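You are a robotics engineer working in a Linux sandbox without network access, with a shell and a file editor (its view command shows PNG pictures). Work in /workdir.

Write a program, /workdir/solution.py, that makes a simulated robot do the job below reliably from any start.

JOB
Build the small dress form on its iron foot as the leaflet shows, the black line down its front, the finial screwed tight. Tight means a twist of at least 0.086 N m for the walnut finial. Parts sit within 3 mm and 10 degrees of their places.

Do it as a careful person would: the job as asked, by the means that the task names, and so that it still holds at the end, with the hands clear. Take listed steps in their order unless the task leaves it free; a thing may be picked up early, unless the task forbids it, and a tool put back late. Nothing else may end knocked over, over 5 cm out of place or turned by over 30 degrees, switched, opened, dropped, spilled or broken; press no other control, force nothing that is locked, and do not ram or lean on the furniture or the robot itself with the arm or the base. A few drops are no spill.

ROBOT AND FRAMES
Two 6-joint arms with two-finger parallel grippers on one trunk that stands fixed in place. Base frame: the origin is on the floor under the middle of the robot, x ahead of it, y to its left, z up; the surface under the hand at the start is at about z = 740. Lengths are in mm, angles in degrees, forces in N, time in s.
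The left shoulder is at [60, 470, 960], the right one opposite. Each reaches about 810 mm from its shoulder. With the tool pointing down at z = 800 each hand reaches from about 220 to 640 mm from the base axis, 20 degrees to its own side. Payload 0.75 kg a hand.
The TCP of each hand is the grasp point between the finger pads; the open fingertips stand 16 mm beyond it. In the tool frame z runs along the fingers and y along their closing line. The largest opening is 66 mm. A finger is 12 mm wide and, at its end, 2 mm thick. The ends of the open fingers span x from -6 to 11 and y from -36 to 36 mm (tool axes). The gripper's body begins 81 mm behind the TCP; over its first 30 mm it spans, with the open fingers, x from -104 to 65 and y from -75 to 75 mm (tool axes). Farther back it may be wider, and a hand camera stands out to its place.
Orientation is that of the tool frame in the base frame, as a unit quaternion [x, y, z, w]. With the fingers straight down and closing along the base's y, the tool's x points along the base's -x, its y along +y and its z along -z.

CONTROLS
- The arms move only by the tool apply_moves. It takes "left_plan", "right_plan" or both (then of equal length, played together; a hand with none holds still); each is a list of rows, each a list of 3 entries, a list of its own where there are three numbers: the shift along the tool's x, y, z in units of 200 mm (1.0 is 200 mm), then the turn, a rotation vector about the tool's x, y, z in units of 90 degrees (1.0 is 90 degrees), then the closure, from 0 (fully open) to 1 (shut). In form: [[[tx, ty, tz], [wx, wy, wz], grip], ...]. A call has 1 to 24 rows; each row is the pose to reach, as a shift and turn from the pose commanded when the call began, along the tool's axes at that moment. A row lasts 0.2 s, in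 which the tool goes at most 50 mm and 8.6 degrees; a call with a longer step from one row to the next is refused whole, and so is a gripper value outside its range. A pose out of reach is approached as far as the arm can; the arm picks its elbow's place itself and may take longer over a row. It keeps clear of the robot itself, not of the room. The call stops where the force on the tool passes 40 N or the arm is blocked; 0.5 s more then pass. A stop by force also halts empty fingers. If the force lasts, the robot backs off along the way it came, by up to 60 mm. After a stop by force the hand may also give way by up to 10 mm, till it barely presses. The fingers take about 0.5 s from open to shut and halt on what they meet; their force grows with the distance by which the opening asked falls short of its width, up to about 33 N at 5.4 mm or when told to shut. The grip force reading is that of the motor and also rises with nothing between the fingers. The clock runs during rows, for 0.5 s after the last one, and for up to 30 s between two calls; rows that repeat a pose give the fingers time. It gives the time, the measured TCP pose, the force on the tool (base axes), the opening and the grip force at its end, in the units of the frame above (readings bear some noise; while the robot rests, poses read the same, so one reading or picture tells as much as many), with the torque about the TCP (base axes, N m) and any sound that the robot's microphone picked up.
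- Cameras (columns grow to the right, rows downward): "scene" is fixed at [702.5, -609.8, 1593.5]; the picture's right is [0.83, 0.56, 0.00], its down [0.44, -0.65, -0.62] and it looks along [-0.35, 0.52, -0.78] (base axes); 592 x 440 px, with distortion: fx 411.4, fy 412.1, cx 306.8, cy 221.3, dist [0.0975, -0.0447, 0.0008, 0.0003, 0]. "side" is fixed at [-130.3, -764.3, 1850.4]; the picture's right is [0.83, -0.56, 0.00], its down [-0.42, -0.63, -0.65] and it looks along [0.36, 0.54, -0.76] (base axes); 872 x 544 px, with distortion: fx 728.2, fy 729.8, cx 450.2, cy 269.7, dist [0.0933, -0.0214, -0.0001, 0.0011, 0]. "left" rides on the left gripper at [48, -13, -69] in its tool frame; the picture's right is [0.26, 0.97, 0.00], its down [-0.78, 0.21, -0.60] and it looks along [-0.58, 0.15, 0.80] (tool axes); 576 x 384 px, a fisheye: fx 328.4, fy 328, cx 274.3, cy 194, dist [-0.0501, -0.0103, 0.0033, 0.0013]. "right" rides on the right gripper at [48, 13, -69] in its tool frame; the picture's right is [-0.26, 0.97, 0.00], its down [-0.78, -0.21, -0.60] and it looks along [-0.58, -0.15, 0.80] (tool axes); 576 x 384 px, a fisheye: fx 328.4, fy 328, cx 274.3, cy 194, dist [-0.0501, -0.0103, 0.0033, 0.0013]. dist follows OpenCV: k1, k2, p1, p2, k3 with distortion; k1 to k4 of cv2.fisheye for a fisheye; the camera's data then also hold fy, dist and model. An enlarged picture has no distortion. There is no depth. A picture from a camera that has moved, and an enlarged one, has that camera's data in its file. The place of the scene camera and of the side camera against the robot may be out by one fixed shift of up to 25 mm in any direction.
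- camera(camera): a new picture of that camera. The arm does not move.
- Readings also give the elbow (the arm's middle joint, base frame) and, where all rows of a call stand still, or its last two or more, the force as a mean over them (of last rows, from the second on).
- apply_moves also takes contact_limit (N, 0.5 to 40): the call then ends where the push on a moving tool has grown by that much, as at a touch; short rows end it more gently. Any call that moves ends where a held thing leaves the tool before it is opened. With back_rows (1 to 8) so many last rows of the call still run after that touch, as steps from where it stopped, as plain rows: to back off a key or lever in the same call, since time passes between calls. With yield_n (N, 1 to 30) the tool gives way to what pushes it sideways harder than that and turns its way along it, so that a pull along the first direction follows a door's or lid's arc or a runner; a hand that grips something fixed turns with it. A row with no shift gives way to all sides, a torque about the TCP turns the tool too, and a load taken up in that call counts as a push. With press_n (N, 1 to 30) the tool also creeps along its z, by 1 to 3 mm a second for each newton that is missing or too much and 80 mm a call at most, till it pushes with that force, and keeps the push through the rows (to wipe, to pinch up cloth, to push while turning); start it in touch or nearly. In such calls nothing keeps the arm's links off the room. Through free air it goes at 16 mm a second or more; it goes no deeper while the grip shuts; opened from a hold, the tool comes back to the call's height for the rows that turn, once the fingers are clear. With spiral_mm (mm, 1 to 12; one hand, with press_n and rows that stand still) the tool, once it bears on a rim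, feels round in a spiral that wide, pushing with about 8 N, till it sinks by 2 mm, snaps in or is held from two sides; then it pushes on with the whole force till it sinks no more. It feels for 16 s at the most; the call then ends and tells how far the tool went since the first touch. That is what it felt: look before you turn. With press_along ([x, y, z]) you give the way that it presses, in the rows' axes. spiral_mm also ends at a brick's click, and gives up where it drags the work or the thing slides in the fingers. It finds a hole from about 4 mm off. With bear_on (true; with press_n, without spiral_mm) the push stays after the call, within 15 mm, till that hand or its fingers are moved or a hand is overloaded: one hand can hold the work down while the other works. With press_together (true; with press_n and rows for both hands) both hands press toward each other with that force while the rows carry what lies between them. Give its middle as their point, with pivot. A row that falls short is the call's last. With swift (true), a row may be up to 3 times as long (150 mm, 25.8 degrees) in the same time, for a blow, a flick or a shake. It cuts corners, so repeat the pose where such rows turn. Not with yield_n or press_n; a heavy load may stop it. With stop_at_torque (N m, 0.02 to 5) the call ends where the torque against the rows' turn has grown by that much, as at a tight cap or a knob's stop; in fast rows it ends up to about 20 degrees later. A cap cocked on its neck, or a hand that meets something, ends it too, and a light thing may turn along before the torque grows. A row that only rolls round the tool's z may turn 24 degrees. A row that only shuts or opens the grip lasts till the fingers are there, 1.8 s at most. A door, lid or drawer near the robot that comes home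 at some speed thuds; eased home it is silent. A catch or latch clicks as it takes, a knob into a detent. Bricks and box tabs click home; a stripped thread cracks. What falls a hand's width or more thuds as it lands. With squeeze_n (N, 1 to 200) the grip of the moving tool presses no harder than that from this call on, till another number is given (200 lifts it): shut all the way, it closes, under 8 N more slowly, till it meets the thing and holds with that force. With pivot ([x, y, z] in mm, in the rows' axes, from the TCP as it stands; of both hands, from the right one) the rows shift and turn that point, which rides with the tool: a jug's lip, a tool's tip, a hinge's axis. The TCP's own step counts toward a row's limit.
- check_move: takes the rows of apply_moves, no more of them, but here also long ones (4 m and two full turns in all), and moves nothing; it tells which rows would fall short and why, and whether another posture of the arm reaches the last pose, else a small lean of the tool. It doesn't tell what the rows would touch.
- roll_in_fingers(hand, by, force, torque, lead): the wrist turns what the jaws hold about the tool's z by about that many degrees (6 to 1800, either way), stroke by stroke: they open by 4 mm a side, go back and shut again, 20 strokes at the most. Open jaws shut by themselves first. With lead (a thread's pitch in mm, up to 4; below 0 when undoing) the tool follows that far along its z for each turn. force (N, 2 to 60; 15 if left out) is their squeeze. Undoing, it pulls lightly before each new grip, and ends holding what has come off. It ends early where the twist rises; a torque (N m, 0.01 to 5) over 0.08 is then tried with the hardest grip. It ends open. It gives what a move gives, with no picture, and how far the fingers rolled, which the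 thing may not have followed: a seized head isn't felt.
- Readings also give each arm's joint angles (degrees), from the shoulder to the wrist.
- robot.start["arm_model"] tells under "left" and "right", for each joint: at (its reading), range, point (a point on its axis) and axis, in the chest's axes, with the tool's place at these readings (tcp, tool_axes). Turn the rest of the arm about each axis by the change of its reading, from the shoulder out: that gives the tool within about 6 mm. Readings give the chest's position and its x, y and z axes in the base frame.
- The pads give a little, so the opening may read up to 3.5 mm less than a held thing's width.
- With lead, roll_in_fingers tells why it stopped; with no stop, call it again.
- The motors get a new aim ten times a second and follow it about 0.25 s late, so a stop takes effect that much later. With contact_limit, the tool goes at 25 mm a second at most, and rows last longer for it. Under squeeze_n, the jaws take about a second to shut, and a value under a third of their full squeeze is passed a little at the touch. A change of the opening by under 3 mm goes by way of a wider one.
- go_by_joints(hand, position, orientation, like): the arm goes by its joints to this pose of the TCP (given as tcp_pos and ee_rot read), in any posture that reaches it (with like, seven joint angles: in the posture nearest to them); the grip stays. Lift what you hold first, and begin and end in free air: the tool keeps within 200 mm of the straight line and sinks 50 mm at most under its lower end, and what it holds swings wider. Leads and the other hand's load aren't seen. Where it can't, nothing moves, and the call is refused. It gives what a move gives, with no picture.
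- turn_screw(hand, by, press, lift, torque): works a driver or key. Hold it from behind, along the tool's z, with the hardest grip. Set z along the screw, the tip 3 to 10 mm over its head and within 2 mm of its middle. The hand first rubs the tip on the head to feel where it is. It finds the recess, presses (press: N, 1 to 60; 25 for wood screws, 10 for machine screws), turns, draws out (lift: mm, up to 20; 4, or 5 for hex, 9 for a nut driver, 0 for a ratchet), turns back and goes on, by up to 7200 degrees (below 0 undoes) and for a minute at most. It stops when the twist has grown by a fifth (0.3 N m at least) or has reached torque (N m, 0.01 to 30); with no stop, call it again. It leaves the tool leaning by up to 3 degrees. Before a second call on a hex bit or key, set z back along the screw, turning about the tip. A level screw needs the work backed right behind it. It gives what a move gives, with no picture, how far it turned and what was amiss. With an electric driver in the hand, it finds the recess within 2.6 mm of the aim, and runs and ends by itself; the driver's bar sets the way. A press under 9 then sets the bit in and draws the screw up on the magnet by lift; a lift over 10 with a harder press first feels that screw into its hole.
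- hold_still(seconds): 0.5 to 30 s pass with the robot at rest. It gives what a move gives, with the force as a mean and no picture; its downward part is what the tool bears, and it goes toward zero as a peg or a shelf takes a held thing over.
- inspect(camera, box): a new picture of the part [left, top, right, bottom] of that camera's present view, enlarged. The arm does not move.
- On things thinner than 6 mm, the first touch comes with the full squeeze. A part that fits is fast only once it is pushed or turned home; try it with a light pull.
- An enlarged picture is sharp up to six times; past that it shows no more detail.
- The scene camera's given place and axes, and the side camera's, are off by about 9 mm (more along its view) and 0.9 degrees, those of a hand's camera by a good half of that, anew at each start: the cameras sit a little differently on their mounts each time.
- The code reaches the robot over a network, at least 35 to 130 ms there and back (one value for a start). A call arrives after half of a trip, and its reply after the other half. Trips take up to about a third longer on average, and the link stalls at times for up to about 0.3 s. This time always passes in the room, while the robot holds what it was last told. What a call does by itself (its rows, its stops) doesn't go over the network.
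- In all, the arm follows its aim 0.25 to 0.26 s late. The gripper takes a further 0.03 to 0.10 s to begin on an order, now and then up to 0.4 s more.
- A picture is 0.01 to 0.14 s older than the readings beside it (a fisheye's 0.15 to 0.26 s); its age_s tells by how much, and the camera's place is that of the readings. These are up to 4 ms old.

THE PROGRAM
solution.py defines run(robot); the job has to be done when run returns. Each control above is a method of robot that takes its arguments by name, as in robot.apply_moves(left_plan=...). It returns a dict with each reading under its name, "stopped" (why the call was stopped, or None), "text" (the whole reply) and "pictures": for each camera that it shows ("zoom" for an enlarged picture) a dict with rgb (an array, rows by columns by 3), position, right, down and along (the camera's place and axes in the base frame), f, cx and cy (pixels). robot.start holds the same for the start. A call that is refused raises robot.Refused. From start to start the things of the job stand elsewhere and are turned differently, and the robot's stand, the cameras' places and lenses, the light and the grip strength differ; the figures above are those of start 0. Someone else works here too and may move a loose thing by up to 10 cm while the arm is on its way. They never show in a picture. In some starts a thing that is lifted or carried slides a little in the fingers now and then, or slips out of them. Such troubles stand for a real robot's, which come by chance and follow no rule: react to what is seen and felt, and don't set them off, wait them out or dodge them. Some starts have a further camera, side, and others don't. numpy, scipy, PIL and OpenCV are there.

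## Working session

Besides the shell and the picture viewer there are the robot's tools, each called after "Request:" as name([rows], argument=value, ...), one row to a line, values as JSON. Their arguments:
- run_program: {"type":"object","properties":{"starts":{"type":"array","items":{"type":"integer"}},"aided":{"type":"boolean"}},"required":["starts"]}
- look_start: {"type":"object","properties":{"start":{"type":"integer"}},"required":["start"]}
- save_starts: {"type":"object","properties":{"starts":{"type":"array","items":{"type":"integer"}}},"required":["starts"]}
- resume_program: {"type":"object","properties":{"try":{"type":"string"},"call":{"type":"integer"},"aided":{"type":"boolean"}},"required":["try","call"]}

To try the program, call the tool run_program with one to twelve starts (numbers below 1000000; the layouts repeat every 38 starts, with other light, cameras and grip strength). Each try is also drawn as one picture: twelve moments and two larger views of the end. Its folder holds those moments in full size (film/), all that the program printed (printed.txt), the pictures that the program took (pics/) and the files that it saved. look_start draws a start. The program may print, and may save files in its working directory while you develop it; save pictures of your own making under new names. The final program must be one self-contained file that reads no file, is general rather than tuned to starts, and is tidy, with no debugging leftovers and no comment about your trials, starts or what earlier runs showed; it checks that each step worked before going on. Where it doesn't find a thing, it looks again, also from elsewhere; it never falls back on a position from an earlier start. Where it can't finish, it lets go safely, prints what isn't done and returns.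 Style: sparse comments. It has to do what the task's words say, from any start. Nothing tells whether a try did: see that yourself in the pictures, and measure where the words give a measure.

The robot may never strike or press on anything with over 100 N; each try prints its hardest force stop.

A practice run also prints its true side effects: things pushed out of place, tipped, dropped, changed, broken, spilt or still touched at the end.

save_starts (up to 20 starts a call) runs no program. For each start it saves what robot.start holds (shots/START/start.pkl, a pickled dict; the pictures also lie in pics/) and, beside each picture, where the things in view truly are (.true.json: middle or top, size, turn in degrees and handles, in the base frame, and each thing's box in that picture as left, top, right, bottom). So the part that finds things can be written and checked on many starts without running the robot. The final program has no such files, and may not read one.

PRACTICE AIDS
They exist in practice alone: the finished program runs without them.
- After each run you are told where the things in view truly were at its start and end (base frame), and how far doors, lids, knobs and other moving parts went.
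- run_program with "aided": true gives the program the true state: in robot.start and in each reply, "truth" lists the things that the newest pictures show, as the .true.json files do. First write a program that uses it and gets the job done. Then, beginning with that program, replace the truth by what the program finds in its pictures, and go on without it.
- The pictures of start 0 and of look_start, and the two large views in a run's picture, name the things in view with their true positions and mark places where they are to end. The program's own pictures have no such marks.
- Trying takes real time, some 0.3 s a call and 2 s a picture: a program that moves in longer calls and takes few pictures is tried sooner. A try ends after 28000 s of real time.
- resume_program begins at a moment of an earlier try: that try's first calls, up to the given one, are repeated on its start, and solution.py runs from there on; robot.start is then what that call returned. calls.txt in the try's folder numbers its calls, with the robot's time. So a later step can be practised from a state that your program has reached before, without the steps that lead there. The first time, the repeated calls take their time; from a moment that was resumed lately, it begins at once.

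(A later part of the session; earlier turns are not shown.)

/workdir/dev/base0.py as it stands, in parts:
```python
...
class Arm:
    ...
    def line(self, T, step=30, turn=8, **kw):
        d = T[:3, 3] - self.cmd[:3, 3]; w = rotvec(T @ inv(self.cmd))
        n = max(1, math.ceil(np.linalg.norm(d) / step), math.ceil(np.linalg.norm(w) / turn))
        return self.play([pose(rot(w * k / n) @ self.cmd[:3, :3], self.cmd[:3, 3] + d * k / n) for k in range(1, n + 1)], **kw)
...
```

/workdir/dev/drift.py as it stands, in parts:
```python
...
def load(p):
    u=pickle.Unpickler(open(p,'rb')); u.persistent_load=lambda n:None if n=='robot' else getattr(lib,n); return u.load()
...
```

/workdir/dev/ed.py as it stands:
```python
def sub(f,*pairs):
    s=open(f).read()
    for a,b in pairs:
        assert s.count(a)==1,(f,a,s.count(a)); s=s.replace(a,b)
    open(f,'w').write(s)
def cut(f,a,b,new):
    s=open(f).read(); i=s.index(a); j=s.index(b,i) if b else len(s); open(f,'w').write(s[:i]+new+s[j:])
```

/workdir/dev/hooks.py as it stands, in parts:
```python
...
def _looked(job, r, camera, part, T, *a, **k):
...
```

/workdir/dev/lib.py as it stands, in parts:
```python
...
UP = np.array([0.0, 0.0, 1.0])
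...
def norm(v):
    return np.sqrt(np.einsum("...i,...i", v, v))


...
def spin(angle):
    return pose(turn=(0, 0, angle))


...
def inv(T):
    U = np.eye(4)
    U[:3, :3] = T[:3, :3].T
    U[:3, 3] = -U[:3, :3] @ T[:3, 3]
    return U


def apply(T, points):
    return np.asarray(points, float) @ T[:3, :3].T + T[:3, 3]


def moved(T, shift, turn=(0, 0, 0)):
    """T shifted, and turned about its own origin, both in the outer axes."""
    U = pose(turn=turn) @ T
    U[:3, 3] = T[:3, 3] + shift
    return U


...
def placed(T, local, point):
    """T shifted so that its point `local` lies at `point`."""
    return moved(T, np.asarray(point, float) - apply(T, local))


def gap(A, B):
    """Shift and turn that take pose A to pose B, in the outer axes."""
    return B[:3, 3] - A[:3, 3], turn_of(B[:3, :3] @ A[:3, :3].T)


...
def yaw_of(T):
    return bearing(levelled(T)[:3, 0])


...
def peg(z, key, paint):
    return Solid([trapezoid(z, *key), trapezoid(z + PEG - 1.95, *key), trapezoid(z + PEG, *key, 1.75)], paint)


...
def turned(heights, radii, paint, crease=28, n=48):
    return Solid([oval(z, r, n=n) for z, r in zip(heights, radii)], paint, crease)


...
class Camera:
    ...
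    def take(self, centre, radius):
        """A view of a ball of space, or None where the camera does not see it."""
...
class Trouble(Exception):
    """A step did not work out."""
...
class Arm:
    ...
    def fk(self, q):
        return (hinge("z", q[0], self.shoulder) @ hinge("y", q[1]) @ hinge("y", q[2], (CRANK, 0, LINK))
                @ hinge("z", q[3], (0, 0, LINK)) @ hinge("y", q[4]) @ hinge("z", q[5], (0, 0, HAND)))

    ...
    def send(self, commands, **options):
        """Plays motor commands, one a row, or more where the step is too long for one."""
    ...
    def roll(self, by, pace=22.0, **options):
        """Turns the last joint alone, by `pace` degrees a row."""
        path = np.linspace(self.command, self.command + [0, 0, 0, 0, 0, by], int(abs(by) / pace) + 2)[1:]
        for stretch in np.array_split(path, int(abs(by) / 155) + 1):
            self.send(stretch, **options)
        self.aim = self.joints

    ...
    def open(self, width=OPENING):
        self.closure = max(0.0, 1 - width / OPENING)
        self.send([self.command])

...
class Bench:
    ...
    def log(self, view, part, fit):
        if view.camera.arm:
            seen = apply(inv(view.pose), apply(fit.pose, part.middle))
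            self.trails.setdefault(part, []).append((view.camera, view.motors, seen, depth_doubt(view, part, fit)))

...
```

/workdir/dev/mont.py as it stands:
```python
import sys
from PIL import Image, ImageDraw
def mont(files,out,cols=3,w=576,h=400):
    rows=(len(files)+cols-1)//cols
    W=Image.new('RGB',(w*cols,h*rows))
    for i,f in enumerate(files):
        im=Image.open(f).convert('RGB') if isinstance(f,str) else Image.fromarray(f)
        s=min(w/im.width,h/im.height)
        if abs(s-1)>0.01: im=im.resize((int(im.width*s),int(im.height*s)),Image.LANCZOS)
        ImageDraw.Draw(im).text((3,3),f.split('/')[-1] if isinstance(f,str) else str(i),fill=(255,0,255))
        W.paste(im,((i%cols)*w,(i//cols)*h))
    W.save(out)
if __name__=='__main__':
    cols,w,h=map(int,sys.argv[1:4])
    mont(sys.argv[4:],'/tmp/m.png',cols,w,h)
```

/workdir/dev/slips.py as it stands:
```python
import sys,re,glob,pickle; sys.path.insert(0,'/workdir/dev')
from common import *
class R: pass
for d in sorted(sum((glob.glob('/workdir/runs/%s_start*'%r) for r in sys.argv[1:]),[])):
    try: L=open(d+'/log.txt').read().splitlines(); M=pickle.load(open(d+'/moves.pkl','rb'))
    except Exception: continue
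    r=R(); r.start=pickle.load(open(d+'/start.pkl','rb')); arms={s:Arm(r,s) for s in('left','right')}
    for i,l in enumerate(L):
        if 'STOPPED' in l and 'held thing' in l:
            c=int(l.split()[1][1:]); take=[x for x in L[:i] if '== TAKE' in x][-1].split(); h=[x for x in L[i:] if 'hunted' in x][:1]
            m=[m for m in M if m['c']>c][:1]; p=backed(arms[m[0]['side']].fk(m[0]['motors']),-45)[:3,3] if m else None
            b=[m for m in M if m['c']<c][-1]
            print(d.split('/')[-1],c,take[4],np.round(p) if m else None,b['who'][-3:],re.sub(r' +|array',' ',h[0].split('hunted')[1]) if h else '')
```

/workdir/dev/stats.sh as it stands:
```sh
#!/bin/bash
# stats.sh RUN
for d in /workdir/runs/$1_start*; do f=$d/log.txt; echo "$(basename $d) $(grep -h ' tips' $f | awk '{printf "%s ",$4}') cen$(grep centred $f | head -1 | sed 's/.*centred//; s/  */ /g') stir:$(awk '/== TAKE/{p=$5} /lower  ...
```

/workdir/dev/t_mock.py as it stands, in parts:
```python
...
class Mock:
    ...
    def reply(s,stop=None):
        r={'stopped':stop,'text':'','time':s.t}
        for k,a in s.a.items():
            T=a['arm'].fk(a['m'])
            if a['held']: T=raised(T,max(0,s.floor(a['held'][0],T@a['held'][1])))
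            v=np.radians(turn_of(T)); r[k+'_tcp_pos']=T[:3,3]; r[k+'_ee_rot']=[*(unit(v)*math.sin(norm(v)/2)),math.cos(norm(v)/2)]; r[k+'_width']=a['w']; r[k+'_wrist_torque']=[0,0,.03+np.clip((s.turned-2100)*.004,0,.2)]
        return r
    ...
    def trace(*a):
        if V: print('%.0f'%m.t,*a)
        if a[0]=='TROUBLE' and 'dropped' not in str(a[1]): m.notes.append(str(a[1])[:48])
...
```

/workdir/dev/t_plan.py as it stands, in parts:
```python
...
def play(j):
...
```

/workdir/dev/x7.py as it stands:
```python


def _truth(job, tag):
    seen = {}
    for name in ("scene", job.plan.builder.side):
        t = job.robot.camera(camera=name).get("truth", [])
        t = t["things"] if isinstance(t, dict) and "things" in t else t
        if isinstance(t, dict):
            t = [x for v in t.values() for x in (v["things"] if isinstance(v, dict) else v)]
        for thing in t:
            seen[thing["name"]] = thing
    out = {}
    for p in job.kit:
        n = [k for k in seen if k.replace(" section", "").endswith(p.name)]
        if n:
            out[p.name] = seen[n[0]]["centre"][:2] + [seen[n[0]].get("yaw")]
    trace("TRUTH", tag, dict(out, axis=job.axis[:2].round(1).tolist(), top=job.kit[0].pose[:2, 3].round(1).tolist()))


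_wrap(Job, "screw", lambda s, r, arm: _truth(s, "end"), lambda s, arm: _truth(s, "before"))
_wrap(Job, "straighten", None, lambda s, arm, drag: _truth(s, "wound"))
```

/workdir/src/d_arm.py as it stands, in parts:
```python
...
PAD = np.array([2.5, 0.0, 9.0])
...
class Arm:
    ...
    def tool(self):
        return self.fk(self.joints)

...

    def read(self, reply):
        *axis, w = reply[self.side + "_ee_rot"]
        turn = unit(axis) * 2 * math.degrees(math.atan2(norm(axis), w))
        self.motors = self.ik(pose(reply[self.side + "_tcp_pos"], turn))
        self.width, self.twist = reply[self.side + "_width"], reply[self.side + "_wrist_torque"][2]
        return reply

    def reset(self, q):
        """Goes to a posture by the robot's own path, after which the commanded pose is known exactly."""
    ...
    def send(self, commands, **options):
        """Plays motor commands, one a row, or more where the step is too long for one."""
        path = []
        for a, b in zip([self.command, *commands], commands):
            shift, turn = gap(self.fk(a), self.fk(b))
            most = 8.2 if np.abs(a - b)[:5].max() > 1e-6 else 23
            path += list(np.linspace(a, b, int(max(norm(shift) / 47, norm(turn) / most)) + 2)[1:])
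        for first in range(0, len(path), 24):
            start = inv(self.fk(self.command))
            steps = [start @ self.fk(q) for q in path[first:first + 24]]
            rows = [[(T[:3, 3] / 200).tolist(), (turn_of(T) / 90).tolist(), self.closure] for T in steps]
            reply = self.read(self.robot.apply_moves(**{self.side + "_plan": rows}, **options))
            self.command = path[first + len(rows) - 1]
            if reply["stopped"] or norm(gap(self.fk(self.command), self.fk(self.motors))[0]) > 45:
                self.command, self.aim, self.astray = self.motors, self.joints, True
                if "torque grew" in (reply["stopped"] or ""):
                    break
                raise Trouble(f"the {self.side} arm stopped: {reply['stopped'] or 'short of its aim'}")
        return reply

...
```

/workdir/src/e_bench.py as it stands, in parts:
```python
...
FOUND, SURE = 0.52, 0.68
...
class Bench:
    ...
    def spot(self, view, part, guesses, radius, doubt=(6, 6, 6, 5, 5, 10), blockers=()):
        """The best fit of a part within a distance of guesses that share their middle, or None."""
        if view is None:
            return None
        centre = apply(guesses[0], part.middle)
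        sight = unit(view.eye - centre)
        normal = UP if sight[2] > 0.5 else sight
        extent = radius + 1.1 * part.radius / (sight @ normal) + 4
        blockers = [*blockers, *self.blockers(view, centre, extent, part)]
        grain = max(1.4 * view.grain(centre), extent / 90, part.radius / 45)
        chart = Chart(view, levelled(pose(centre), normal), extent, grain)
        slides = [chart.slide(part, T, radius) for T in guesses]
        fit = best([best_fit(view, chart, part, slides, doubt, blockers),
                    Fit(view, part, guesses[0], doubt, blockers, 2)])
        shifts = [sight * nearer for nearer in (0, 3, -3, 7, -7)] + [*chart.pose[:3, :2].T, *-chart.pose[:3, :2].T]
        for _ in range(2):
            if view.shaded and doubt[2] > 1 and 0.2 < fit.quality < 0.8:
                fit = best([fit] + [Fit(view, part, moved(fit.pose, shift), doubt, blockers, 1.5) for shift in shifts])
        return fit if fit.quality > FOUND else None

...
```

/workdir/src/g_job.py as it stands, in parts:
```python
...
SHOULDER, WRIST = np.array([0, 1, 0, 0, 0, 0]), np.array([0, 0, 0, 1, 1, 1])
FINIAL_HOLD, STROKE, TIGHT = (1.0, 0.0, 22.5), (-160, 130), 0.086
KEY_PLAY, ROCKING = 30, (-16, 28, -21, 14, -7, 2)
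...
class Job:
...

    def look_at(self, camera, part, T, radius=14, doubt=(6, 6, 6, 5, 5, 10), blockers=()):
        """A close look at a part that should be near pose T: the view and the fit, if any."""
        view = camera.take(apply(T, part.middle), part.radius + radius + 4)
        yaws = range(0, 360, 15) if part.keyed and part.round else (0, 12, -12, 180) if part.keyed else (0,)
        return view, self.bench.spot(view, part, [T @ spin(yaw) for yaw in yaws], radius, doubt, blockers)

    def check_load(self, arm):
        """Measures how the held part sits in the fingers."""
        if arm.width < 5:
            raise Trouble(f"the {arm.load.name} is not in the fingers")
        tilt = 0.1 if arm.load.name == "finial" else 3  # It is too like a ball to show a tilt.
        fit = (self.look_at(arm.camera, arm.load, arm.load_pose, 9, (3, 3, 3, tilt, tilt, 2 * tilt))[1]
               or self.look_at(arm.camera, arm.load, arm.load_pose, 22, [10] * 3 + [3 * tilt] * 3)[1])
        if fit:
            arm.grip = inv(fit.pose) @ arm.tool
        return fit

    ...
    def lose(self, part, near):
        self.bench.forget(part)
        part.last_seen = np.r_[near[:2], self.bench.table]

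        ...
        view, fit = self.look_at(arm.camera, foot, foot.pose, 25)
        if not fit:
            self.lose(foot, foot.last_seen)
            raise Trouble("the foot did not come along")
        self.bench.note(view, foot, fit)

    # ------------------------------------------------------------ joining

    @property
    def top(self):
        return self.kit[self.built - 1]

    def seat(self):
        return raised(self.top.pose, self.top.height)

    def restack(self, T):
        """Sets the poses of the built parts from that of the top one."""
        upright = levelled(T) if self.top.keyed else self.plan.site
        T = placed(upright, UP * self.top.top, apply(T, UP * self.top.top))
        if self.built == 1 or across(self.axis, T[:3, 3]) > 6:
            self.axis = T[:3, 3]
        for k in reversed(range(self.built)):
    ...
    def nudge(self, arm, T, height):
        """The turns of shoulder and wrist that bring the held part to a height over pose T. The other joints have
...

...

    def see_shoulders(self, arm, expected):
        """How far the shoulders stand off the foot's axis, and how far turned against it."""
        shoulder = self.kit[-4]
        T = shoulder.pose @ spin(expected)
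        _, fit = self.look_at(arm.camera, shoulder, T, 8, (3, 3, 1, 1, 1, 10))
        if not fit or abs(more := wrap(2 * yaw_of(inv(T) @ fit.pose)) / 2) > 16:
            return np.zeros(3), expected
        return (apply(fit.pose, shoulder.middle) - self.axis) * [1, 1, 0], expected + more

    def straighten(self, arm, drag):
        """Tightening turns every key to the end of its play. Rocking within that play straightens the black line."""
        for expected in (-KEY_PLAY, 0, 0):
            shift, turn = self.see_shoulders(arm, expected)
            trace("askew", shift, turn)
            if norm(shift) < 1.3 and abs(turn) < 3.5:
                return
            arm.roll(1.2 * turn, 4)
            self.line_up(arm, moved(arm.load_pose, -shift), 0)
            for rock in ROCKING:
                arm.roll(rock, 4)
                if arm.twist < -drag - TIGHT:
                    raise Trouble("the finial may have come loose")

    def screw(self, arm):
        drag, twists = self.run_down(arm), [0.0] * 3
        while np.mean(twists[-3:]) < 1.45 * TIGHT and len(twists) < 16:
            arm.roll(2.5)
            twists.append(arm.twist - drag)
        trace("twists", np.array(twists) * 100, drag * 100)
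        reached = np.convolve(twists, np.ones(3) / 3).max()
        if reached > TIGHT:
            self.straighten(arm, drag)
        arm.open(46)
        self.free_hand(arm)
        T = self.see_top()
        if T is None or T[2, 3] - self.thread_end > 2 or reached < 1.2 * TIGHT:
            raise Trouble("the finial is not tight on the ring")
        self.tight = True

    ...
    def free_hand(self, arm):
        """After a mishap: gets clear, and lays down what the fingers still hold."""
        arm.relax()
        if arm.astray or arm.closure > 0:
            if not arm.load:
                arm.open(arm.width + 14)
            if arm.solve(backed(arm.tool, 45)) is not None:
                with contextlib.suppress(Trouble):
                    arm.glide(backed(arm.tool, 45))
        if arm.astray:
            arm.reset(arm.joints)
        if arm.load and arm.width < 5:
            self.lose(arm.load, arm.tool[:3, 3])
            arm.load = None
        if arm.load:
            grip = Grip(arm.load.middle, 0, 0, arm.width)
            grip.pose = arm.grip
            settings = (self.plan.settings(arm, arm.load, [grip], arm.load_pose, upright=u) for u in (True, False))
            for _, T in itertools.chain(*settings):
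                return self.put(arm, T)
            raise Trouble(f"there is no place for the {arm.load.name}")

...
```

```bash
cd /workdir && cat > dev/truths.py <<'E'
import glob,sys,numpy as np
np.set_printoptions(precision=1,suppress=True,linewidth=250,sign=' ')
for d in sorted(glob.glob('/workdir/runs/%s_start*'%sys.argv[1])):
    T={}
    for l in open(d+'/log.txt'):
        if 'TRUTH' in l: tag=l.split()[3]; T[tag]=eval(l[l.index('{'):])
    foot=next((t['foot'] for t in T.values() if 'foot' in t),None)
    if foot is None: print(d,'no foot'); continue
    s=d[14:]
    for tag,t in T.items():
        f=np.array(t.get('foot',foot)); o=np.array(t['neck'])-f; o[2]=(o[2]+180)%360-180
        s+=' %s %s sh%.0f f%.0f |'%(tag,o,(t['shoulder'][2]-f[2]+180)%360-180,f[2])
    t=T['before']; print(s,'axis err',np.array(t['axis'])-foot[:2],'top err',np.array(t['top'])-t['neck'][:2],'c',np.array(t['axis'])-foot[:2]-np.array(t['top'])+t['neck'][:2])
E
python3 dev/truths.py 024
python3 - <<'E'
import pickle,glob,numpy as np,sys
sys.path.insert(0,'/workdir/dev'); import lib
np.set_printoptions(precision=1,suppress=True,linewidth=220)
class A(lib.Arm):
    def __init__(s): s.shoulder=np.zeros(3)
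a=A()
for d in sorted(glob.glob('/workdir/runs/02[04]_start*')):
    m=pickle.load(open(d+'/moves.pkl','rb')); out=[]; z0=None
    for r in m:
        z=a.fk(r['motors'])[2,3]
        if 'regrip' in r['who']:
            if 'line_up' not in r['who'] and 'shut' not in r['who']: z0=z
            if 'shut' in r['who']: out.append([z-z0]); sag=r['sag']
        elif 'run_down' in r['who']: out[-1].append(z-z0)
    print(d[-12:],sag[1:3],' '.join('%.1f/%.1f'%(o[0],o[-1]-o[0]) for o in out))
E
```

```text
024_start77 before [  3.   3. -12.] sh-7 f-106 | wound [  0.  -2. -38.] sh-30 f-106 | end [ 1.  2. -1.] sh0 f-106 | axis err [ 0.1 -0.8] top err [-1.5 -3.2] c [ 1.6  2.4]
024_start78 before [  2.   4. -16.] sh-12 f179 | wound [ -1.  -3. -37.] sh-30 f179 | end [ 0.  1. -4.] sh-5 f179 | axis err [ 2.7 -2.3] top err [ 2.8 -5. ] c [-0.1  2.7]
024_start79 before [  1.  -1. -18.] sh-14 f-96 | wound [  0.   2. -40.] sh-32 f-96 | end [-79.  14. -13.] sh-4 f-96 | axis err [ 3.1 -3.7] top err [ 1.4 -3.4] c [ 1.7 -0.3]
024_start80 before [  1.  -1. -17.] sh-13 f70 | wound [ -2.   1. -39.] sh-31 f70 | end [-1.  1. -4.] sh-4 f70 | axis err [ 3.2 -0.2] top err [ 2.9 -1.7] c [ 0.3  1.5]
024_start81 before [  1.   2. -16.] sh-12 f-91 | wound [  1.   0. -38.] sh-30 f-92 | end [ 1.  0.  0.] sh-1 f-92 | axis err [-1.4 -4.4] top err [-3.6 -5.3] c [ 2.2  0.9]
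024_start82 before [  5.   1. -16.] sh-11 f-89 | wound [ -1.  -1. -39.] sh-31 f-89 | axis err [-2.3 -1.8] top err [-4.7 -3.9] c [ 2.4  2.1]
024_start83 before [  7.  -2. -12.] sh-8 f-10 | wound [ -1.   1. -38.] sh-30 f-11 | end [ 2.  1. -2.] sh-2 f-11 | axis err [-2.5 -1.1] top err [-7.  -0.6] c [ 4.5 -0.5]
024_start84 before [  2.   7. -13.] sh-9 f18 | wound [ -1.   1. -38.] sh-31 f18 | axis err [-7.2 -3.6] top err [-8.2 -8.6] c [ 1.  5.]
024_start85 before [  1.  -4. -12.] sh-9 f-90 | wound [  1.   1. -36.] sh-29 f-90 | end [ 2.  0. -1.] sh-2 f-90 | axis err [ 4.4  0.5] top err [ 5.4  1.9] c [-1.  -1.4]
024_start86 before [  5.   3. -12.] sh-7 f12 | wound [ -3.   2. -39.] sh-31 f12 | end [ 0.  0. -1.] sh-2 f12 | axis err [ 2.5  5.8] top err [-2.8  5.4] c [ 5.3  0.4]
024_start87 before [ -1.   2. -16.] sh-11 f-89 | wound [ -2.  -2. -40.] sh-32 f-89 | end [-1. -2. -5.] sh-5 f-89 | axis err [-2.6 -1.7] top err [-0.6 -3.4] c [-2.   1.7]
024_start88 before [  5.   3. -13.] sh-9 f46 | wound [ -2.  -1. -37.] sh-29 f46 | end [ 1.  2. -4.] sh-1 f46 | axis err [ 0.  -5.4] top err [ -4.5 -10.2] c [ 4.5  4.8]
/020_start15 [-0.7 -0.7] -2.1/1.6 0.2/-0.9 -0.1/0.3 0.0/-0.2 -0.9/0.9 0.2/-0.3 0.5/-0.5 0.1/0.2
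/020_start16 [-1.3 -0.2] 0.2/1.0 0.1/0.2 -0.9/0.9 0.6/0.5 0.5/0.0 1.0/0.5 -0.7/0.5 -0.5/0.2
/020_start38 [-1.2 -0.1] 1.6/-0.5 0.1/0.3 -0.0/0.5 0.1/0.3 -0.1/0.3 2.1/-1.4 -1.0/-0.1 -0.1/0.0
/020_start39 [-1.  -0.6] 2.2/-1.3 -0.4/0.9 0.1/1.1 0.2/-0.2 0.0/-0.1 0.1/-0.4 0.3/-0.8 -0.0/0.0
s/020_start4 [-1.1 -0.3] 5.5/-0.5 0.1/0.2 -0.3/0.1 -0.1/0.1 0.2/-0.1 0.3/-0.1 0.0/0.6 -0.1/0.2
/020_start44 [-0.9 -0.6] 0.1/0.8 0.1/0.3 0.5/-0.1 -0.2/0.3 0.3/0.9 0.2/1.2 1.7/-0.5 -0.1/0.4
/020_start46 [-1.2 -0.8] -0.1/0.6 0.2/0.4 0.1/-0.1 0.0/0.3 0.1/0.1 0.1/0.6 0.1/0.9 0.4/0.3
/020_start48 [-0.6 -0.6] 0.2/0.6 0.1/0.6 0.2/-0.0 -0.1/0.4 -0.2/0.3 -0.2/0.3 -0.1/0.5 0.1/0.1
/020_start49 [-0.9 -0.8] 0.3/0.2 -0.0/0.3 -0.4/0.4 0.1/0.4 -0.1/0.3 0.1/0.2 -0.6/0.6 -0.2/0.2
/020_start51 [-1.2 -0.6] 0.0/0.2 -0.1/0.2 0.0/0.7 -0.0/0.2 0.1/0.7 0.3/0.0 0.0/1.2 0.1/0.2
/020_start52 [-1.1 -0.6] 0.2/0.8 -0.0/0.0 0.6/-0.1 0.1/0.6 -0.3/0.4 0.4/0.5 -0.1/0.6 0.3/0.4
/020_start55 [-1.  -0.2] -0.1/0.3 -0.1/0.1 0.1/-0.5 -0.1/-0.3 -0.7/-0.1 0.3/-0.3 0.1/0.1 -0.0/-0.2
/024_start77 [-1.  -0.5] 0.4/-0.4 0.0/0.1 -0.2/-0.1 0.1/-0.2 0.2/-0.0 0.0/0.0 -1.5/1.1 0.1/-0.2
/024_start78 [-1.  -0.3] 0.3/0.3 -0.1/0.3 1.5/-0.2 -0.5/0.2 0.1/0.0 -0.3/-0.3 0.0/-0.2 -0.1/0.0
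/024_start79 [-1.  -0.6] 0.1/0.1 0.6/0.4 -0.1/0.7 0.1/0.2 0.3/0.1 0.2/0.3 -0.1/0.5 0.2/0.9
/024_start80 [-1.3 -0.3] 0.1/0.2 0.3/0.3 -0.2/-0.5 0.1/0.1 -0.5/0.3 0.0/-0.0 0.1/0.6 0.0/0.4
/024_start81 [-1.  -0.5] 0.0/0.1 -0.2/0.5 -0.0/0.4 0.3/-0.1 0.1/0.1 0.0/0.6 -0.0/0.3 0.0/-0.0
/024_start82 [-1.1 -0.6] 0.3/-0.5 0.1/0.2 -0.5/-0.0 -0.2/-0.0 -0.2/-0.1 0.0/-0.2 0.1/-0.2 -0.6/-0.2
/024_start83 [-1.3 -0.2] 0.1/-0.0 0.1/-0.0 0.1/0.1 -0.1/0.3 -0.3/0.0 0.1/-0.1 0.0/-0.0 0.1/-0.1
/024_start84 [-1.5 -0.4] -2.6/1.7 -0.4/0.2 0.2/-0.5 0.2/0.2 0.0/0.7 0.0/0.4 -0.4/0.5 0.1/-0.0
/024_start85 [-0.9 -0.6] 0.3/1.4 0.1/0.6 0.1/0.4 0.6/0.6 2.9/-0.0 -0.2/1.6 -0.2/2.2 0.1/0.2
/024_start86 [-0.9 -0.4] 0.1/0.3 -0.0/0.1 0.1/0.3 0.1/0.6 0.1/-0.1 0.1/0.3 0.0/-0.0 0.0/0.2
/024_start87 [-1.3 -0.4] 0.0/0.2 0.2/0.2 0.9/-0.3 0.1/0.3 0.1/0.0 -0.9/0.1 0.7/0.4 0.1/0.3
/024_start88 [-0.8 -0.7] 0.0/0.4 -0.9/0.4 0.2/-0.2 -0.5/0.0 0.2/0.2 0.1/0.5 0.2/0.1 0.0/0.8
```

```bash
cd /workdir && python3 - <<'E'
import sys; sys.path.insert(0,'dev')
from ed import *
f='src/g_job.py'
cut(f,'    def see_shoulders(self','    def screw(self','''    def see_shoulders(self, arm, expected):
        """How far the shoulders, which the held finial half hides, stand off the foot's axis and turned against it."""
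        shoulder = self.kit[-4]
        view = arm.camera.take(shoulder.centre, shoulder.radius + 12)
        guesses = [shoulder.pose @ spin(expected + yaw) for yaw in (0, 6, -6, 12, -12)]
        fit = self.bench.spot(view, shoulder, guesses, 8, (3, 3, 1, 1, 1, 10), needed=0.7 * FOUND)
        trace("shoulders", _looked(self, (view, fit), arm.camera, shoulder, guesses[0]))
        if not fit or abs(more := yaw_of(inv(guesses[0]) @ fit.pose)) > 16:
            return np.zeros(3), expected
        return (apply(fit.pose, shoulder.middle) - self.axis).clip(-4, 4) * [1, 1, 0], expected + more

    def straighten(self, arm, drag):
        """Tightening turns every key to the end of its play. Rocking within that play straightens the black line.
        Only the wrist moves, so that the neck is not lifted off its peg."""
        for expected in (-KEY_PLAY, 0, 0):
            shift, turn = self.see_shoulders(arm, expected)
            trace("askew", shift, turn)
            if norm(shift) < 1.6 and abs(turn) < 4:
                return
            arm.roll(1.3 * turn, 4)
            arm.send([arm.command + self.nudge(arm, moved(arm.load_pose, -shift), 0) * WRIST])
            for rock in ROCKING:
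                arm.roll(rock, 4)
                if arm.twist < -drag - TIGHT:
                    raise Trouble("the finial may have come loose")

''')
sub(f,('''        if T is None or T[2, 3] - self.thread_end > 2 or reached < 1.2 * TIGHT:
''','''        trace("final", T is not None and T[:3, 3] - [*self.axis[:2], self.thread_end])
        if T is None or not -4 < T[2, 3] - self.thread_end < 2 or reached < 1.2 * TIGHT:
'''))
sub('src/e_bench.py',('doubt=(6, 6, 6, 5, 5, 10), blockers=()):','doubt=(6, 6, 6, 5, 5, 10), blockers=(), needed=FOUND):'),
('        return fit if fit.quality > FOUND else None','        return fit if fit.quality > needed else None'))
E
grep -h twists runs/024*/log.txt; python3 dev/slips.py 024; for s in 78 83; do grep -B8 -A3 "out of the" runs/024_start$s/log.txt | cut -c1-200; done; grep -B8 -A3 "out of the" runs/020_start16/log.txt | cut -c1-200
```

```text
 804.8 c517 twists [ 0.  0.  0. 11. 11.  4.  0.  4.  4. 10. 14.  8. 10. 10. 13. 15.] 3.0
 809.8 c541 twists [ 0.  0.  0. 10.  7. 11. 14. 15.] 2.0
 860.2 c564 twists [ 0.  0.  0.  5.  9.  7.  6.  5. 11. 10.  7. 11. 12. 19.] 4.0
 833.4 c542 twists [ 0.  0.  0. 10.  8.  6.  9. 12. 12. 12. 13. 13.] 4.0
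 874.5 c592 twists [ 0.  0.  0.  5.  9.  8.  7.  8.  9. 10. 12. 16.] 5.0
 732.6 c492 twists [ 0.  0.  0.  5.  6.  9. 12. 10.  6. 15. 13.  8. 10. 11.  8. 12.] 4.0
1024.6 c685 twists [ 0.  0.  0.  9.  6. 11.  5. 10. 11. 11.  8. 11. 15. 16.] 4.0
 798.5 c528 twists [ 0.  0.  0.  8. 13. 14. 14.] 3.0
 807.6 c540 twists [ 0.  0.  0.  3. 10.  9. 11. 12. 15.] 3.0
 755.7 c496 twists [ 0.  0.  0. 13.  8. 11. 14. 15.] 5.0
 796.0 c526 twists [ 0.  0.  0.  4.  8. 10. 10. 11. 14. 11. 12. 12. 12. 16.] 4.0
 903.1 c581 twists [ 0.  0.  0.  3.  2. 10.  9.  7. 12. 10. 16.] 4.0
024_start79 189 belly [453. 252. 957.] ['pick', 'glide', 'follow']  [('belly', ( ([520.1, 143.7, 774. ]), 103))]
024_start79 223 belly [467. 188. 990.] ['pick', 'glide', 'follow']  [('belly', ( ([464.1, 71.1, 748. ]), 0))]
024_start79 453 finial [ 364.  171. 1099.] ['pick', 'glide', 'follow']  [('finial', ( ([360. , 126.6, 748. ]), 0))]
024_start80 222 waist [532. 329. 941.] ['pick', 'glide', 'follow']  [('waist', ( ([547.8, 361.6, 748.7]), 0))]
024_start80 315 shoulder [ 491. -146.  833.] ['pick', 'glide', 'follow']  [('shoulder', ( ([ 490.7, -152. , 749.2]), 0))]
024_start81 128 plate [420. -40. 813.] ['pick', 'glide', 'follow']  [('plate', ( ([416.4, -57.9, 750.3]), 0))]
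024_start81 275 rib [423. -40. 815.] ['pick', 'glide', 'follow']  [('rib', ( ([397.6, -20.6, 771.8]), 74))]
024_start83 400 neck [ 286. -469. 1049.] ['go', 'travel', 'follow']  [('neck', ( ([436. , 75.5, 750.2]), 0))]
024_start83 422 neck [ 450.  212. 1079.] ['go', 'travel', 'follow']  [('neck', ( ([409.7, -51.8, 749.1]), 0))]
024_start84 163 hip [330.  40. 807.] ['pick', 'glide', 'follow']  [('hip', ( ([335.8, 56.1, 750.7]), 0))]
 525.2 c358 look 67 right shoulder q0.82 s0.88 [ 0.3  0.2 -0.7] [0.2 0.1 0.6]
 525.2 c358 SEATED shoulder [ 0.3  0.2 -0.7] [0.2 0.1 0.6]
 525.2 c358 == TAKE neck right grip(z12 y84 l0 o51) [ 546.3 -347.5  748.3]
 530.3 c360 look 68 right neck q0.92 s1.00 [-0.7 -1.5 -1.4] [-0.1  0.1 -1.2]
 530.3 c360 afloat neck -1.3
 536.5 c365 closed w 24.6 [0.6 0.9 0.3] [-0.2 -0.1 -0.1]
 548.1 c369 look 69 left underside q0.99 s1.00 [-0.7  2.9  0.8] [ 0.   0.3 35.5]
 548.1 c369 socket None
 553.0 c370 TROUBLE a pose is out of the right arm's reach
 553.0 c370 put [370.4  -1.9 748.5] 0.0
 555.0 c372 look 70 right neck q0.93 s0.77 [-0.4  0.5  1.4] [-0.6  0.5  0.5]
 564.6 c379 look 71 right shoulder q0.86 s0.85 [0.3 0.3 0.5] [ 0.  -0.1 -0.2]
 530.1 c360 put [392.1   6.3 749.5] 0.0
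 532.3 c362 look 58 right neck q0.92 s0.78 [0.3 0.1 0.4] [-0.6 -0.2 -0.4]
 538.9 c367 == TAKE neck left grip(z12 y-45 l0 o51) [392.1   6.3 749.5]
 547.7 c370 look 59 left neck q0.93 s1.00 [-0.1 -2.2  0.3] [0.2 0.5 0.4]
 547.7 c370 afloat neck 0.6
 553.7 c375 closed w 24.6 [ 2.3 -1.5  0.3] [-0.5 -0.4 -0. ]
 563.3 c380 look 60 right underside q0.98 s1.00 [ 3.  -1.6  4.3] [ -1.5   0.8 147.5]
 563.3 c380 socket None
 568.3 c381 TROUBLE a pose is out of the left arm's reach
 568.3 c381 put [415.4  45.6 749.5] 0.0
 570.3 c383 look 61 left neck q0.90 s0.78 [ 1.1 -1.4  2.2] [0.7 0.2 0.4]
 580.5 c390 look 62 left shoulder q0.83 s0.86 [-0.3  0.3 -0.2] [ 0.   0.2 -0.2]
```

```bash
cd /workdir && grep -n "TROUBLE" runs/024_start83/log.txt | cut -c1-150; awk '/TAKE neck/{p=1} p' runs/024_start83/log.txt | head -70 | cut -c1-200; dev/stats.sh 024
```

```text
120: 327.2 c222 TROUBLE the waist has shifted in the fingers
198: 568.3 c381 TROUBLE a pose is out of the left arm's reach
208: 593.9 c400 TROUBLE the right arm stopped: stopped in row 1 (left hand): the held thing left the tool; the commanded pose is now the measured one
221: 635.7 c422 TROUBLE the left arm stopped: stopped in row 21 (left hand): the held thing left the tool; the commanded pose is now the measured one
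244: 693.0 c460 TROUBLE the neck is not in the fingers
254: 711.6 c469 TROUBLE no arm can bring the neck within reach
 518.7 c353 == TAKE neck right grip(z12 y32 l0 o51) [ 472.1 -194.5  749.2]
 525.1 c356 look 57 right neck q0.91 s1.00 [0.7 0.1 0.5] [-0.1  0.2 -0.9]
 525.1 c356 afloat neck 0.4
 529.1 c359 closed w 24.8 [ 1.2  0.2 -1.7] [-0.1 -0.  -0.2]
 530.1 c360 put [392.1   6.3 749.5] 0.0
 532.3 c362 look 58 right neck q0.92 s0.78 [0.3 0.1 0.4] [-0.6 -0.2 -0.4]
 538.9 c367 == TAKE neck left grip(z12 y-45 l0 o51) [392.1   6.3 749.5]
 547.7 c370 look 59 left neck q0.93 s1.00 [-0.1 -2.2  0.3] [0.2 0.5 0.4]
 547.7 c370 afloat neck 0.6
 553.7 c375 closed w 24.6 [ 2.3 -1.5  0.3] [-0.5 -0.4 -0. ]
 563.3 c380 look 60 right underside q0.98 s1.00 [ 3.  -1.6  4.3] [ -1.5   0.8 147.5]
 563.3 c380 socket None
 568.3 c381 TROUBLE a pose is out of the left arm's reach
 568.3 c381 put [415.4  45.6 749.5] 0.0
 570.3 c383 look 61 left neck q0.90 s0.78 [ 1.1 -1.4  2.2] [0.7 0.2 0.4]
 580.5 c390 look 62 left shoulder q0.83 s0.86 [-0.3  0.3 -0.2] [ 0.   0.2 -0.2]
 580.5 c390 centred [0. 0. 0.]
 580.5 c390 == TAKE neck left grip(z12 y-255 l0 o51) [415.4  45.6 749.5]
 583.6 c392 look 63 left neck q0.93 s1.00 [-0.8  1.3  0.4] [0.3 0.1 1. ]
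 583.6 c392 afloat neck 0.7
 589.8 c397 closed w 24.6 [1.3 0.1 0.2] [-0.1 -0.1 -0.1]
 593.9 c400 STOPPED apply_moves stopped in row 1 (left hand): the held thing left the tool; the commanded pose is now the measured one
 593.9 c400 TROUBLE the right arm stopped: stopped in row 1 (left hand): the held thing left the tool; the commanded pose is now the measured one
 600.8 c406 scan 64 left neck q0.85 t2 [436.  76. 757.];
 600.8 c406 hunted [('neck', (array([436. ,  75.5, 750.2]), 0))]
 604.2 c408 look 65 left shoulder q0.82 s0.87 [ 0.2 -0.1  0.2] [0.1 0.1 0.2]
 604.2 c408 centred [0. 0. 0.]
 604.2 c408 == TAKE neck left grip(z12 y-97 l0 o51) [436.   75.5 750.2]
 607.7 c410 look 66 left neck q0.94 s1.00 [ 0.5 -0.7 -0.5] [0.4 0.2 0.4]
 607.7 c410 afloat neck 0.4
 613.6 c415 closed w 24.4 [ 1.9 -2.6  0.8] [-0.4 -0.5 -0.1]
 621.2 c419 look 67 right underside q0.97 s1.00 [ 1.  -1.2  2.2] [ -0.3  -0.4 148.3]
 621.2 c419 socket None
 635.7 c422 STOPPED apply_moves stopped in row 21 (left hand): the held thing left the tool; the commanded pose is now the measured one
 635.7 c422 SOUND heard: thud
 635.7 c422 TROUBLE the left arm stopped: stopped in row 21 (left hand): the held thing left the tool; the commanded pose is now the measured one
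 641.3 c426 scan 68 left
 641.3 c426 scan 69 left
 641.3 c427 scan 70 scene
 641.3 c427 scan 71 scene
 641.3 c428 scan 72 side
 641.3 c428 scan 73 side
 641.3 c429 scan 74 scene neck q0.85 t1 [404. -47. 738.];
 641.3 c429 hunted [('neck', (array([409.7, -51.8, 749.1]), 0))]
 647.7 c431 look 75 left shoulder q0.86 s0.87 [ 0.2 -0.3 -0.3] [-0.   0.3  0.1]
 647.7 c431 centred [0. 0. 0.]
 647.7 c431 == TAKE neck left grip(z13 y-47 l12 o51) [409.7 -51.8 749.1]
 653.2 c433 look 76 left neck q0.94 s1.00 [ 2.5 -2.6  0.6] [0.2 0.5 0.5]
 653.2 c433 afloat neck 0.4
 659.1 c438 closed w 24.6 [-1.1  1.6 -1.7] [ 0.3  0.5 -0. ]
 660.0 c439 put [392.1   6.3 749.5] 0.0
 662.0 c441 look 77 left neck q0.92 s0.76 [-0.1 -0.1  0.7] [-0.1 -0.1 -0.4]
 667.9 c446 == TAKE neck left grip(z12 y-72 l0 o51) [392.1   6.3 749.5]
 669.8 c448 look 78 left neck q0.92 s1.00 [-0.2 -1.5  0.7] [0.4 0.5 1.8]
 669.8 c448 afloat neck 1.0
 675.2 c453 closed w 24.4 [ 0.3 -0.3  0.7] [ 0.  -0.  -0.2]
 682.7 c457 look 79 right underside q0.99 s1.00 [  3.3   0.  -30.9] [  1.7  -0.6 -30.8]
 682.7 c457 socket None
 693.0 c460 TROUBLE the neck is not in the fingers
 699.8 c462 SOUND heard: thud
 699.8 c463 scan 80 left neck q0.86 t93 [523. 105. 761.];
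 704.1 c465 look 81 left neck q0.80 s1.00 [-3.4  0.5 -0.3] [ 2.1  1.1 -0.2]
 704.1 c465 examine None
 704.1 c465 hunted [('neck', (array([518.8, 106.1, 762.7]), 92))]
 707.8 c467 look 82 left shoulder q0.80 s0.88 [-0.3  0.8  0.1] [ 0.1  0.2 -0. ]
 707.8 c467 centred [0. 0. 0.]
 711.6 c469 look 83 left neck q0.83 s1.00 [ 1.2 -0.2  2.2] [-0.  -2.1  0.7]
 711.6 c469 examine None
 711.6 c469 TROUBLE no arm can bring the neck within reach
 715.4 c471 look 84 left shoulder q0.83 s0.86 [-0.1  0.1  0.1] [-0.   0.2 -0.1]
024_start77 95.7 94.1  cen [-0.4 0.4 0. ] stir: ring ring | none: plate
024_start78 96.4 97.0  cen [-0.2 0.5 0. ] stir: | none: shoulder shoulder shoulder
024_start79 95.0 96.9  cen [-0.1 -0.4 0. ] stir: hem belly | none:
024_start80 95.6 95.6  cen [ 0.1 -0.6 -0. ] stir: column | none: shoulder shoulder
024_start81 96.0 96.7  cen [-0.4 0.5 0. ] stir: | none: rib
024_start82 95.7 94.2  cen [-0.3 0.3 0. ] stir: | none: shoulder finial finial finial ring ring neck neck neck neck neck neck neck neck
024_start83 94.5 96.5  cen [-0.1 -0.5 0. ] stir: column bust | none:
024_start84 95.8 96.4  cen [-0.4 0.6 0. ] stir: | none: hip finial finial finial ring ring neck neck neck neck neck neck neck
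024_start85 96.3 96.1  cen [-0.2 -0.6 -0. ] stir: column finial finial | none: shoulder
024_start86 96.3 93.3  cen [ 0.4 -0.7 -0. ] stir: column hem waist neck | none:
024_start87 95.7 95.9  cen [-0.1 0.5 0. ] stir: column neck | none: shoulder shoulder
024_start88 94.7 96.2  cen [-0.2 0.2 -0. ] stir: waist | none: plate
```

```bash
cd /workdir && python3 dev/mont.py 3 400 400 runs/024_start83/v/079*.jpg runs/024_start83/v/067*.jpg runs/024_start79/v/097*.jpg; grep -h "closed w [0-9]\.\| closed w 1[0-9]\." runs/0*/log.txt | awk '{print $5}' | sort -n | uniq -c | head -12; grep -rh "width" runs/00[2-5]*/printed.txt | head -5 | cut -c1-200
```

```text
     18 0.0
      4 9.6
     20 9.7
     57 9.8
     27 9.9
      5 10.0
      4 10.1
      6 12.7
      7 12.8
      8 12.9
      5 13.0
      1 13.1
{'stopped': None, 'text': 'time: 0.0\nleft_tcp_pos: [340.8, 91.9, 1021.4]\nleft_ee_rot: [0.003, 1.0, 0.009, -0.007]\nleft_wrist_force: [0.0, 0.4, 0.0]\nleft_wrist_torque: [0.02, -0.01, 0.01]\nleft_wid
left_width: 66.0
right_width: 66.0
chest axes: [[1.0, 0.0, 0.0], [0.0, 1.0, 0.0], [0.0, 0.0, 1.0]] ['stopped', 'text', 'time', 'left_tcp_pos', 'left_ee_rot', 'left_wrist_force', 'left_mean force', 'left_wrist_torque', 'left_width', 'le
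left_width: 66.0
```

View /tmp/m.png

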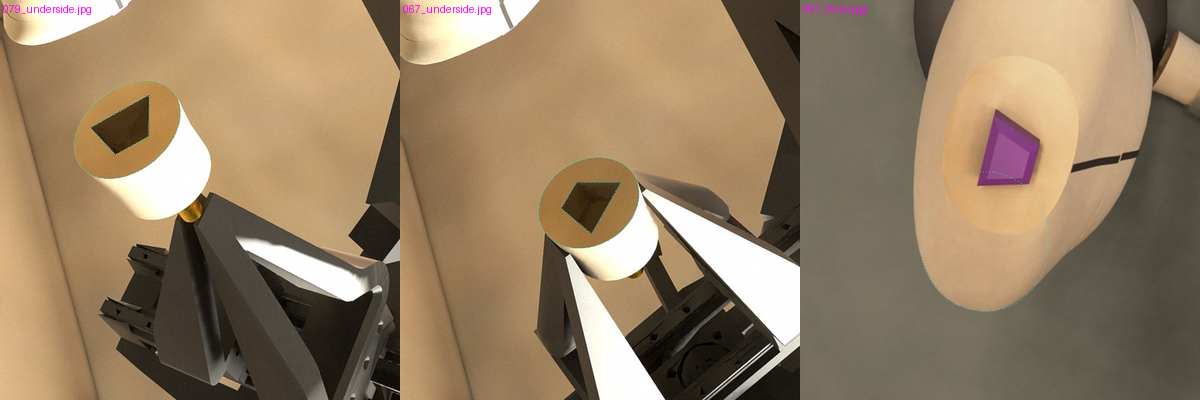

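```bash
cd /workdir && python3 - <<'E'
import sys; sys.path.insert(0,'dev')
from ed import *
sub('src/d_arm.py',('''    def read(self, reply):
''','''    @property
    def empty(self):
        return self.width < 1.5

    def read(self, reply):
'''),
('''            start = inv(self.fk(self.command))
''','''            start, width = inv(self.fk(self.command)), self.width
'''),
('''            if reply["stopped"] or norm(gap(self.fk(self.command), self.fk(self.motors))[0]) > 45:
''','''            if slid := self.load and not self.empty and self.width < width - 6:
                self.grip = placed(self.grip, PAD, UP * self.load.top)
            if reply["stopped"] or norm(gap(self.fk(self.command), self.fk(self.motors))[0]) > 45:
'''),
('''                raise Trouble(f"the {self.side} arm stopped: {reply['stopped'] or 'short of its aim'}")
''','''                raise Trouble(f"a move {reply['stopped'] or 'fell short of its aim'}")
            if slid:
                raise Trouble(f"the {self.load.name} has slid down to its peg")
'''))
f='src/g_job.py'
sub(f,('''        if arm.width < 5:
            raise Trouble(f"the {arm.load.name} is not''','''        if arm.empty:
            raise Trouble(f"the {arm.load.name} is not'''),
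('''        if arm.width < 5:
            raise Trouble(f"the fingers missed the {part''','''        if arm.empty:
            raise Trouble(f"the fingers missed the {part'''),
('''        if arm.astray:
            arm.reset(arm.joints)
        if arm.load and arm.width < 5:
            self.lose(arm.load, arm.tool[:3, 3])
            arm.load = None
''','''        if arm.load and arm.empty:
            self.lose(arm.load, arm.tool[:3, 3])
            arm.load, arm.astray = None, True
        if arm.astray:
            arm.reset(arm.joints)
'''),
('''        for expected in (-KEY_PLAY, 0, 0):
            shift, turn = self.see_shoulders(arm, expected)
''','''        for expected in (-KEY_PLAY, 0, 0):
            shift, turn = self.see_shoulders(arm, expected)
'''),
('''        return (apply(fit.pose, shoulder.middle) - self.axis).clip(-4, 4) * [1, 1, 0], expected + more
''','''        beyond_play = min(expected + more + 1.1 * KEY_PLAY, 0)  # By this much the foot itself has turned.
        shoulder.pose = shoulder.pose @ spin(beyond_play)
        return (apply(fit.pose, shoulder.middle) - self.axis).clip(-4, 4) * [1, 1, 0], expected + more - beyond_play
'''),
('1.45 * TIGHT and len(twists) < 16','1.65 * TIGHT and len(twists) < 20'))
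sub('dev/slips.py',*[]) 
E
cat dev/slips.py; python3 dev/build.py dev/hooks.py dev/x7.py; SLIP=0.03 dev/mock.sh 0 7
```

```text
import sys,re,glob,pickle; sys.path.insert(0,'/workdir/dev')
from common import *
class R: pass
for d in sorted(sum((glob.glob('/workdir/runs/%s_start*'%r) for r in sys.argv[1:]),[])):
    try: L=open(d+'/log.txt').read().splitlines(); M=pickle.load(open(d+'/moves.pkl','rb'))
    except Exception: continue
    r=R(); r.start=pickle.load(open(d+'/start.pkl','rb')); arms={s:Arm(r,s) for s in('left','right')}
    for i,l in enumerate(L):
        if 'STOPPED' in l and 'held thing' in l:
            c=int(l.split()[1][1:]); take=[x for x in L[:i] if '== TAKE' in x][-1].split(); h=[x for x in L[i:] if 'hunted' in x][:1]
            m=[m for m in M if m['c']>c][:1]; p=backed(arms[m[0]['side']].fk(m[0]['motors']),-45)[:3,3] if m else None
            b=[m for m in M if m['c']<c][-1]
            print(d.split('/')[-1],c,take[4],np.round(p) if m else None,b['who'][-3:],re.sub(r' +|array',' ',h[0].split('hunted')[1]) if h else '')
Setback: a move dropped.
Setback: a move dropped.
Setback: a move dropped.
Setback: no arm can bring the hem within reach.
Setback: a move dropped.
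Setback: the ring is not where it was.
Setback: a move dropped.
Setback: a move dropped.
Setback: no arm can bring the ring within reach.
Setback: a move dropped.
Setback: a move dropped.
0 built 13 True t 1032 drop:column/91; drop:column/0; drop:hem/0; no arm can bring the hem within reach; drop:neck/91; the ring is not where it was; drop:ring/91; no arm can bring the ring within reach; drop:ring/0; drop:finial/0
Setback: the waist is not where it was.
1 built 13 True t 697 the waist is not where it was
Setback: a move dropped.
Setback: the ring is not where it was.
2 built 13 True t 768 drop:waist/0; the ring is not where it was
Setback: a move dropped.
Setback: the neck is not where it was.
3 built 13 True t 758 drop:plate/0; the neck is not where it was
Setback: the shoulder is not where it was.
Setback: the ring has shifted in the fingers.
Setback: a move dropped.
4 built 13 True t 784 the shoulder is not where it was; the ring has shifted in the fingers; drop:ring/91
Setback: a move dropped.
Setback: a move dropped.
Setback: no arm can bring the waist within reach.
Setback: no arm can bring the waist within reach.
Setback: the shoulder is not where it was.
Setback: a move dropped.
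5 built 13 True t 954 drop:hem/0; drop:waist/149; no arm can bring the waist within reach; the shoulder is not where it was; drop:neck/91
Setback: a move dropped.
Setback: the waist is not where it was.
6 built 13 True t 709 drop:belly/0; the waist is not where it was
Setback: a move dropped.
Setback: a move dropped.
Setback: a move dropped.
Setback: the finial is not where it was.
Setback: no arm can bring the finial within reach.
Setback: no arm can bring the finial within reach.
Setback: no arm can bring the finial within reach.
Setback: no arm can bring the finial within reach.
Setback: no arm can bring the finial within reach.
Setback: no arm can bring the finial within reach.
Setback: no arm can bring the finial within reach.
Setback: no arm can bring the finial within reach.
Setback: no arm can bring the finial within reach.
Setback: no arm can bring the finial within reach.
Setback: no arm can bring the finial within reach.
Setback: no arm can bring the finial within reach.
7 built 12 False t 725 drop:column/0; drop:column/91; the finial is not where it was; no arm can bring the finial within reach
```

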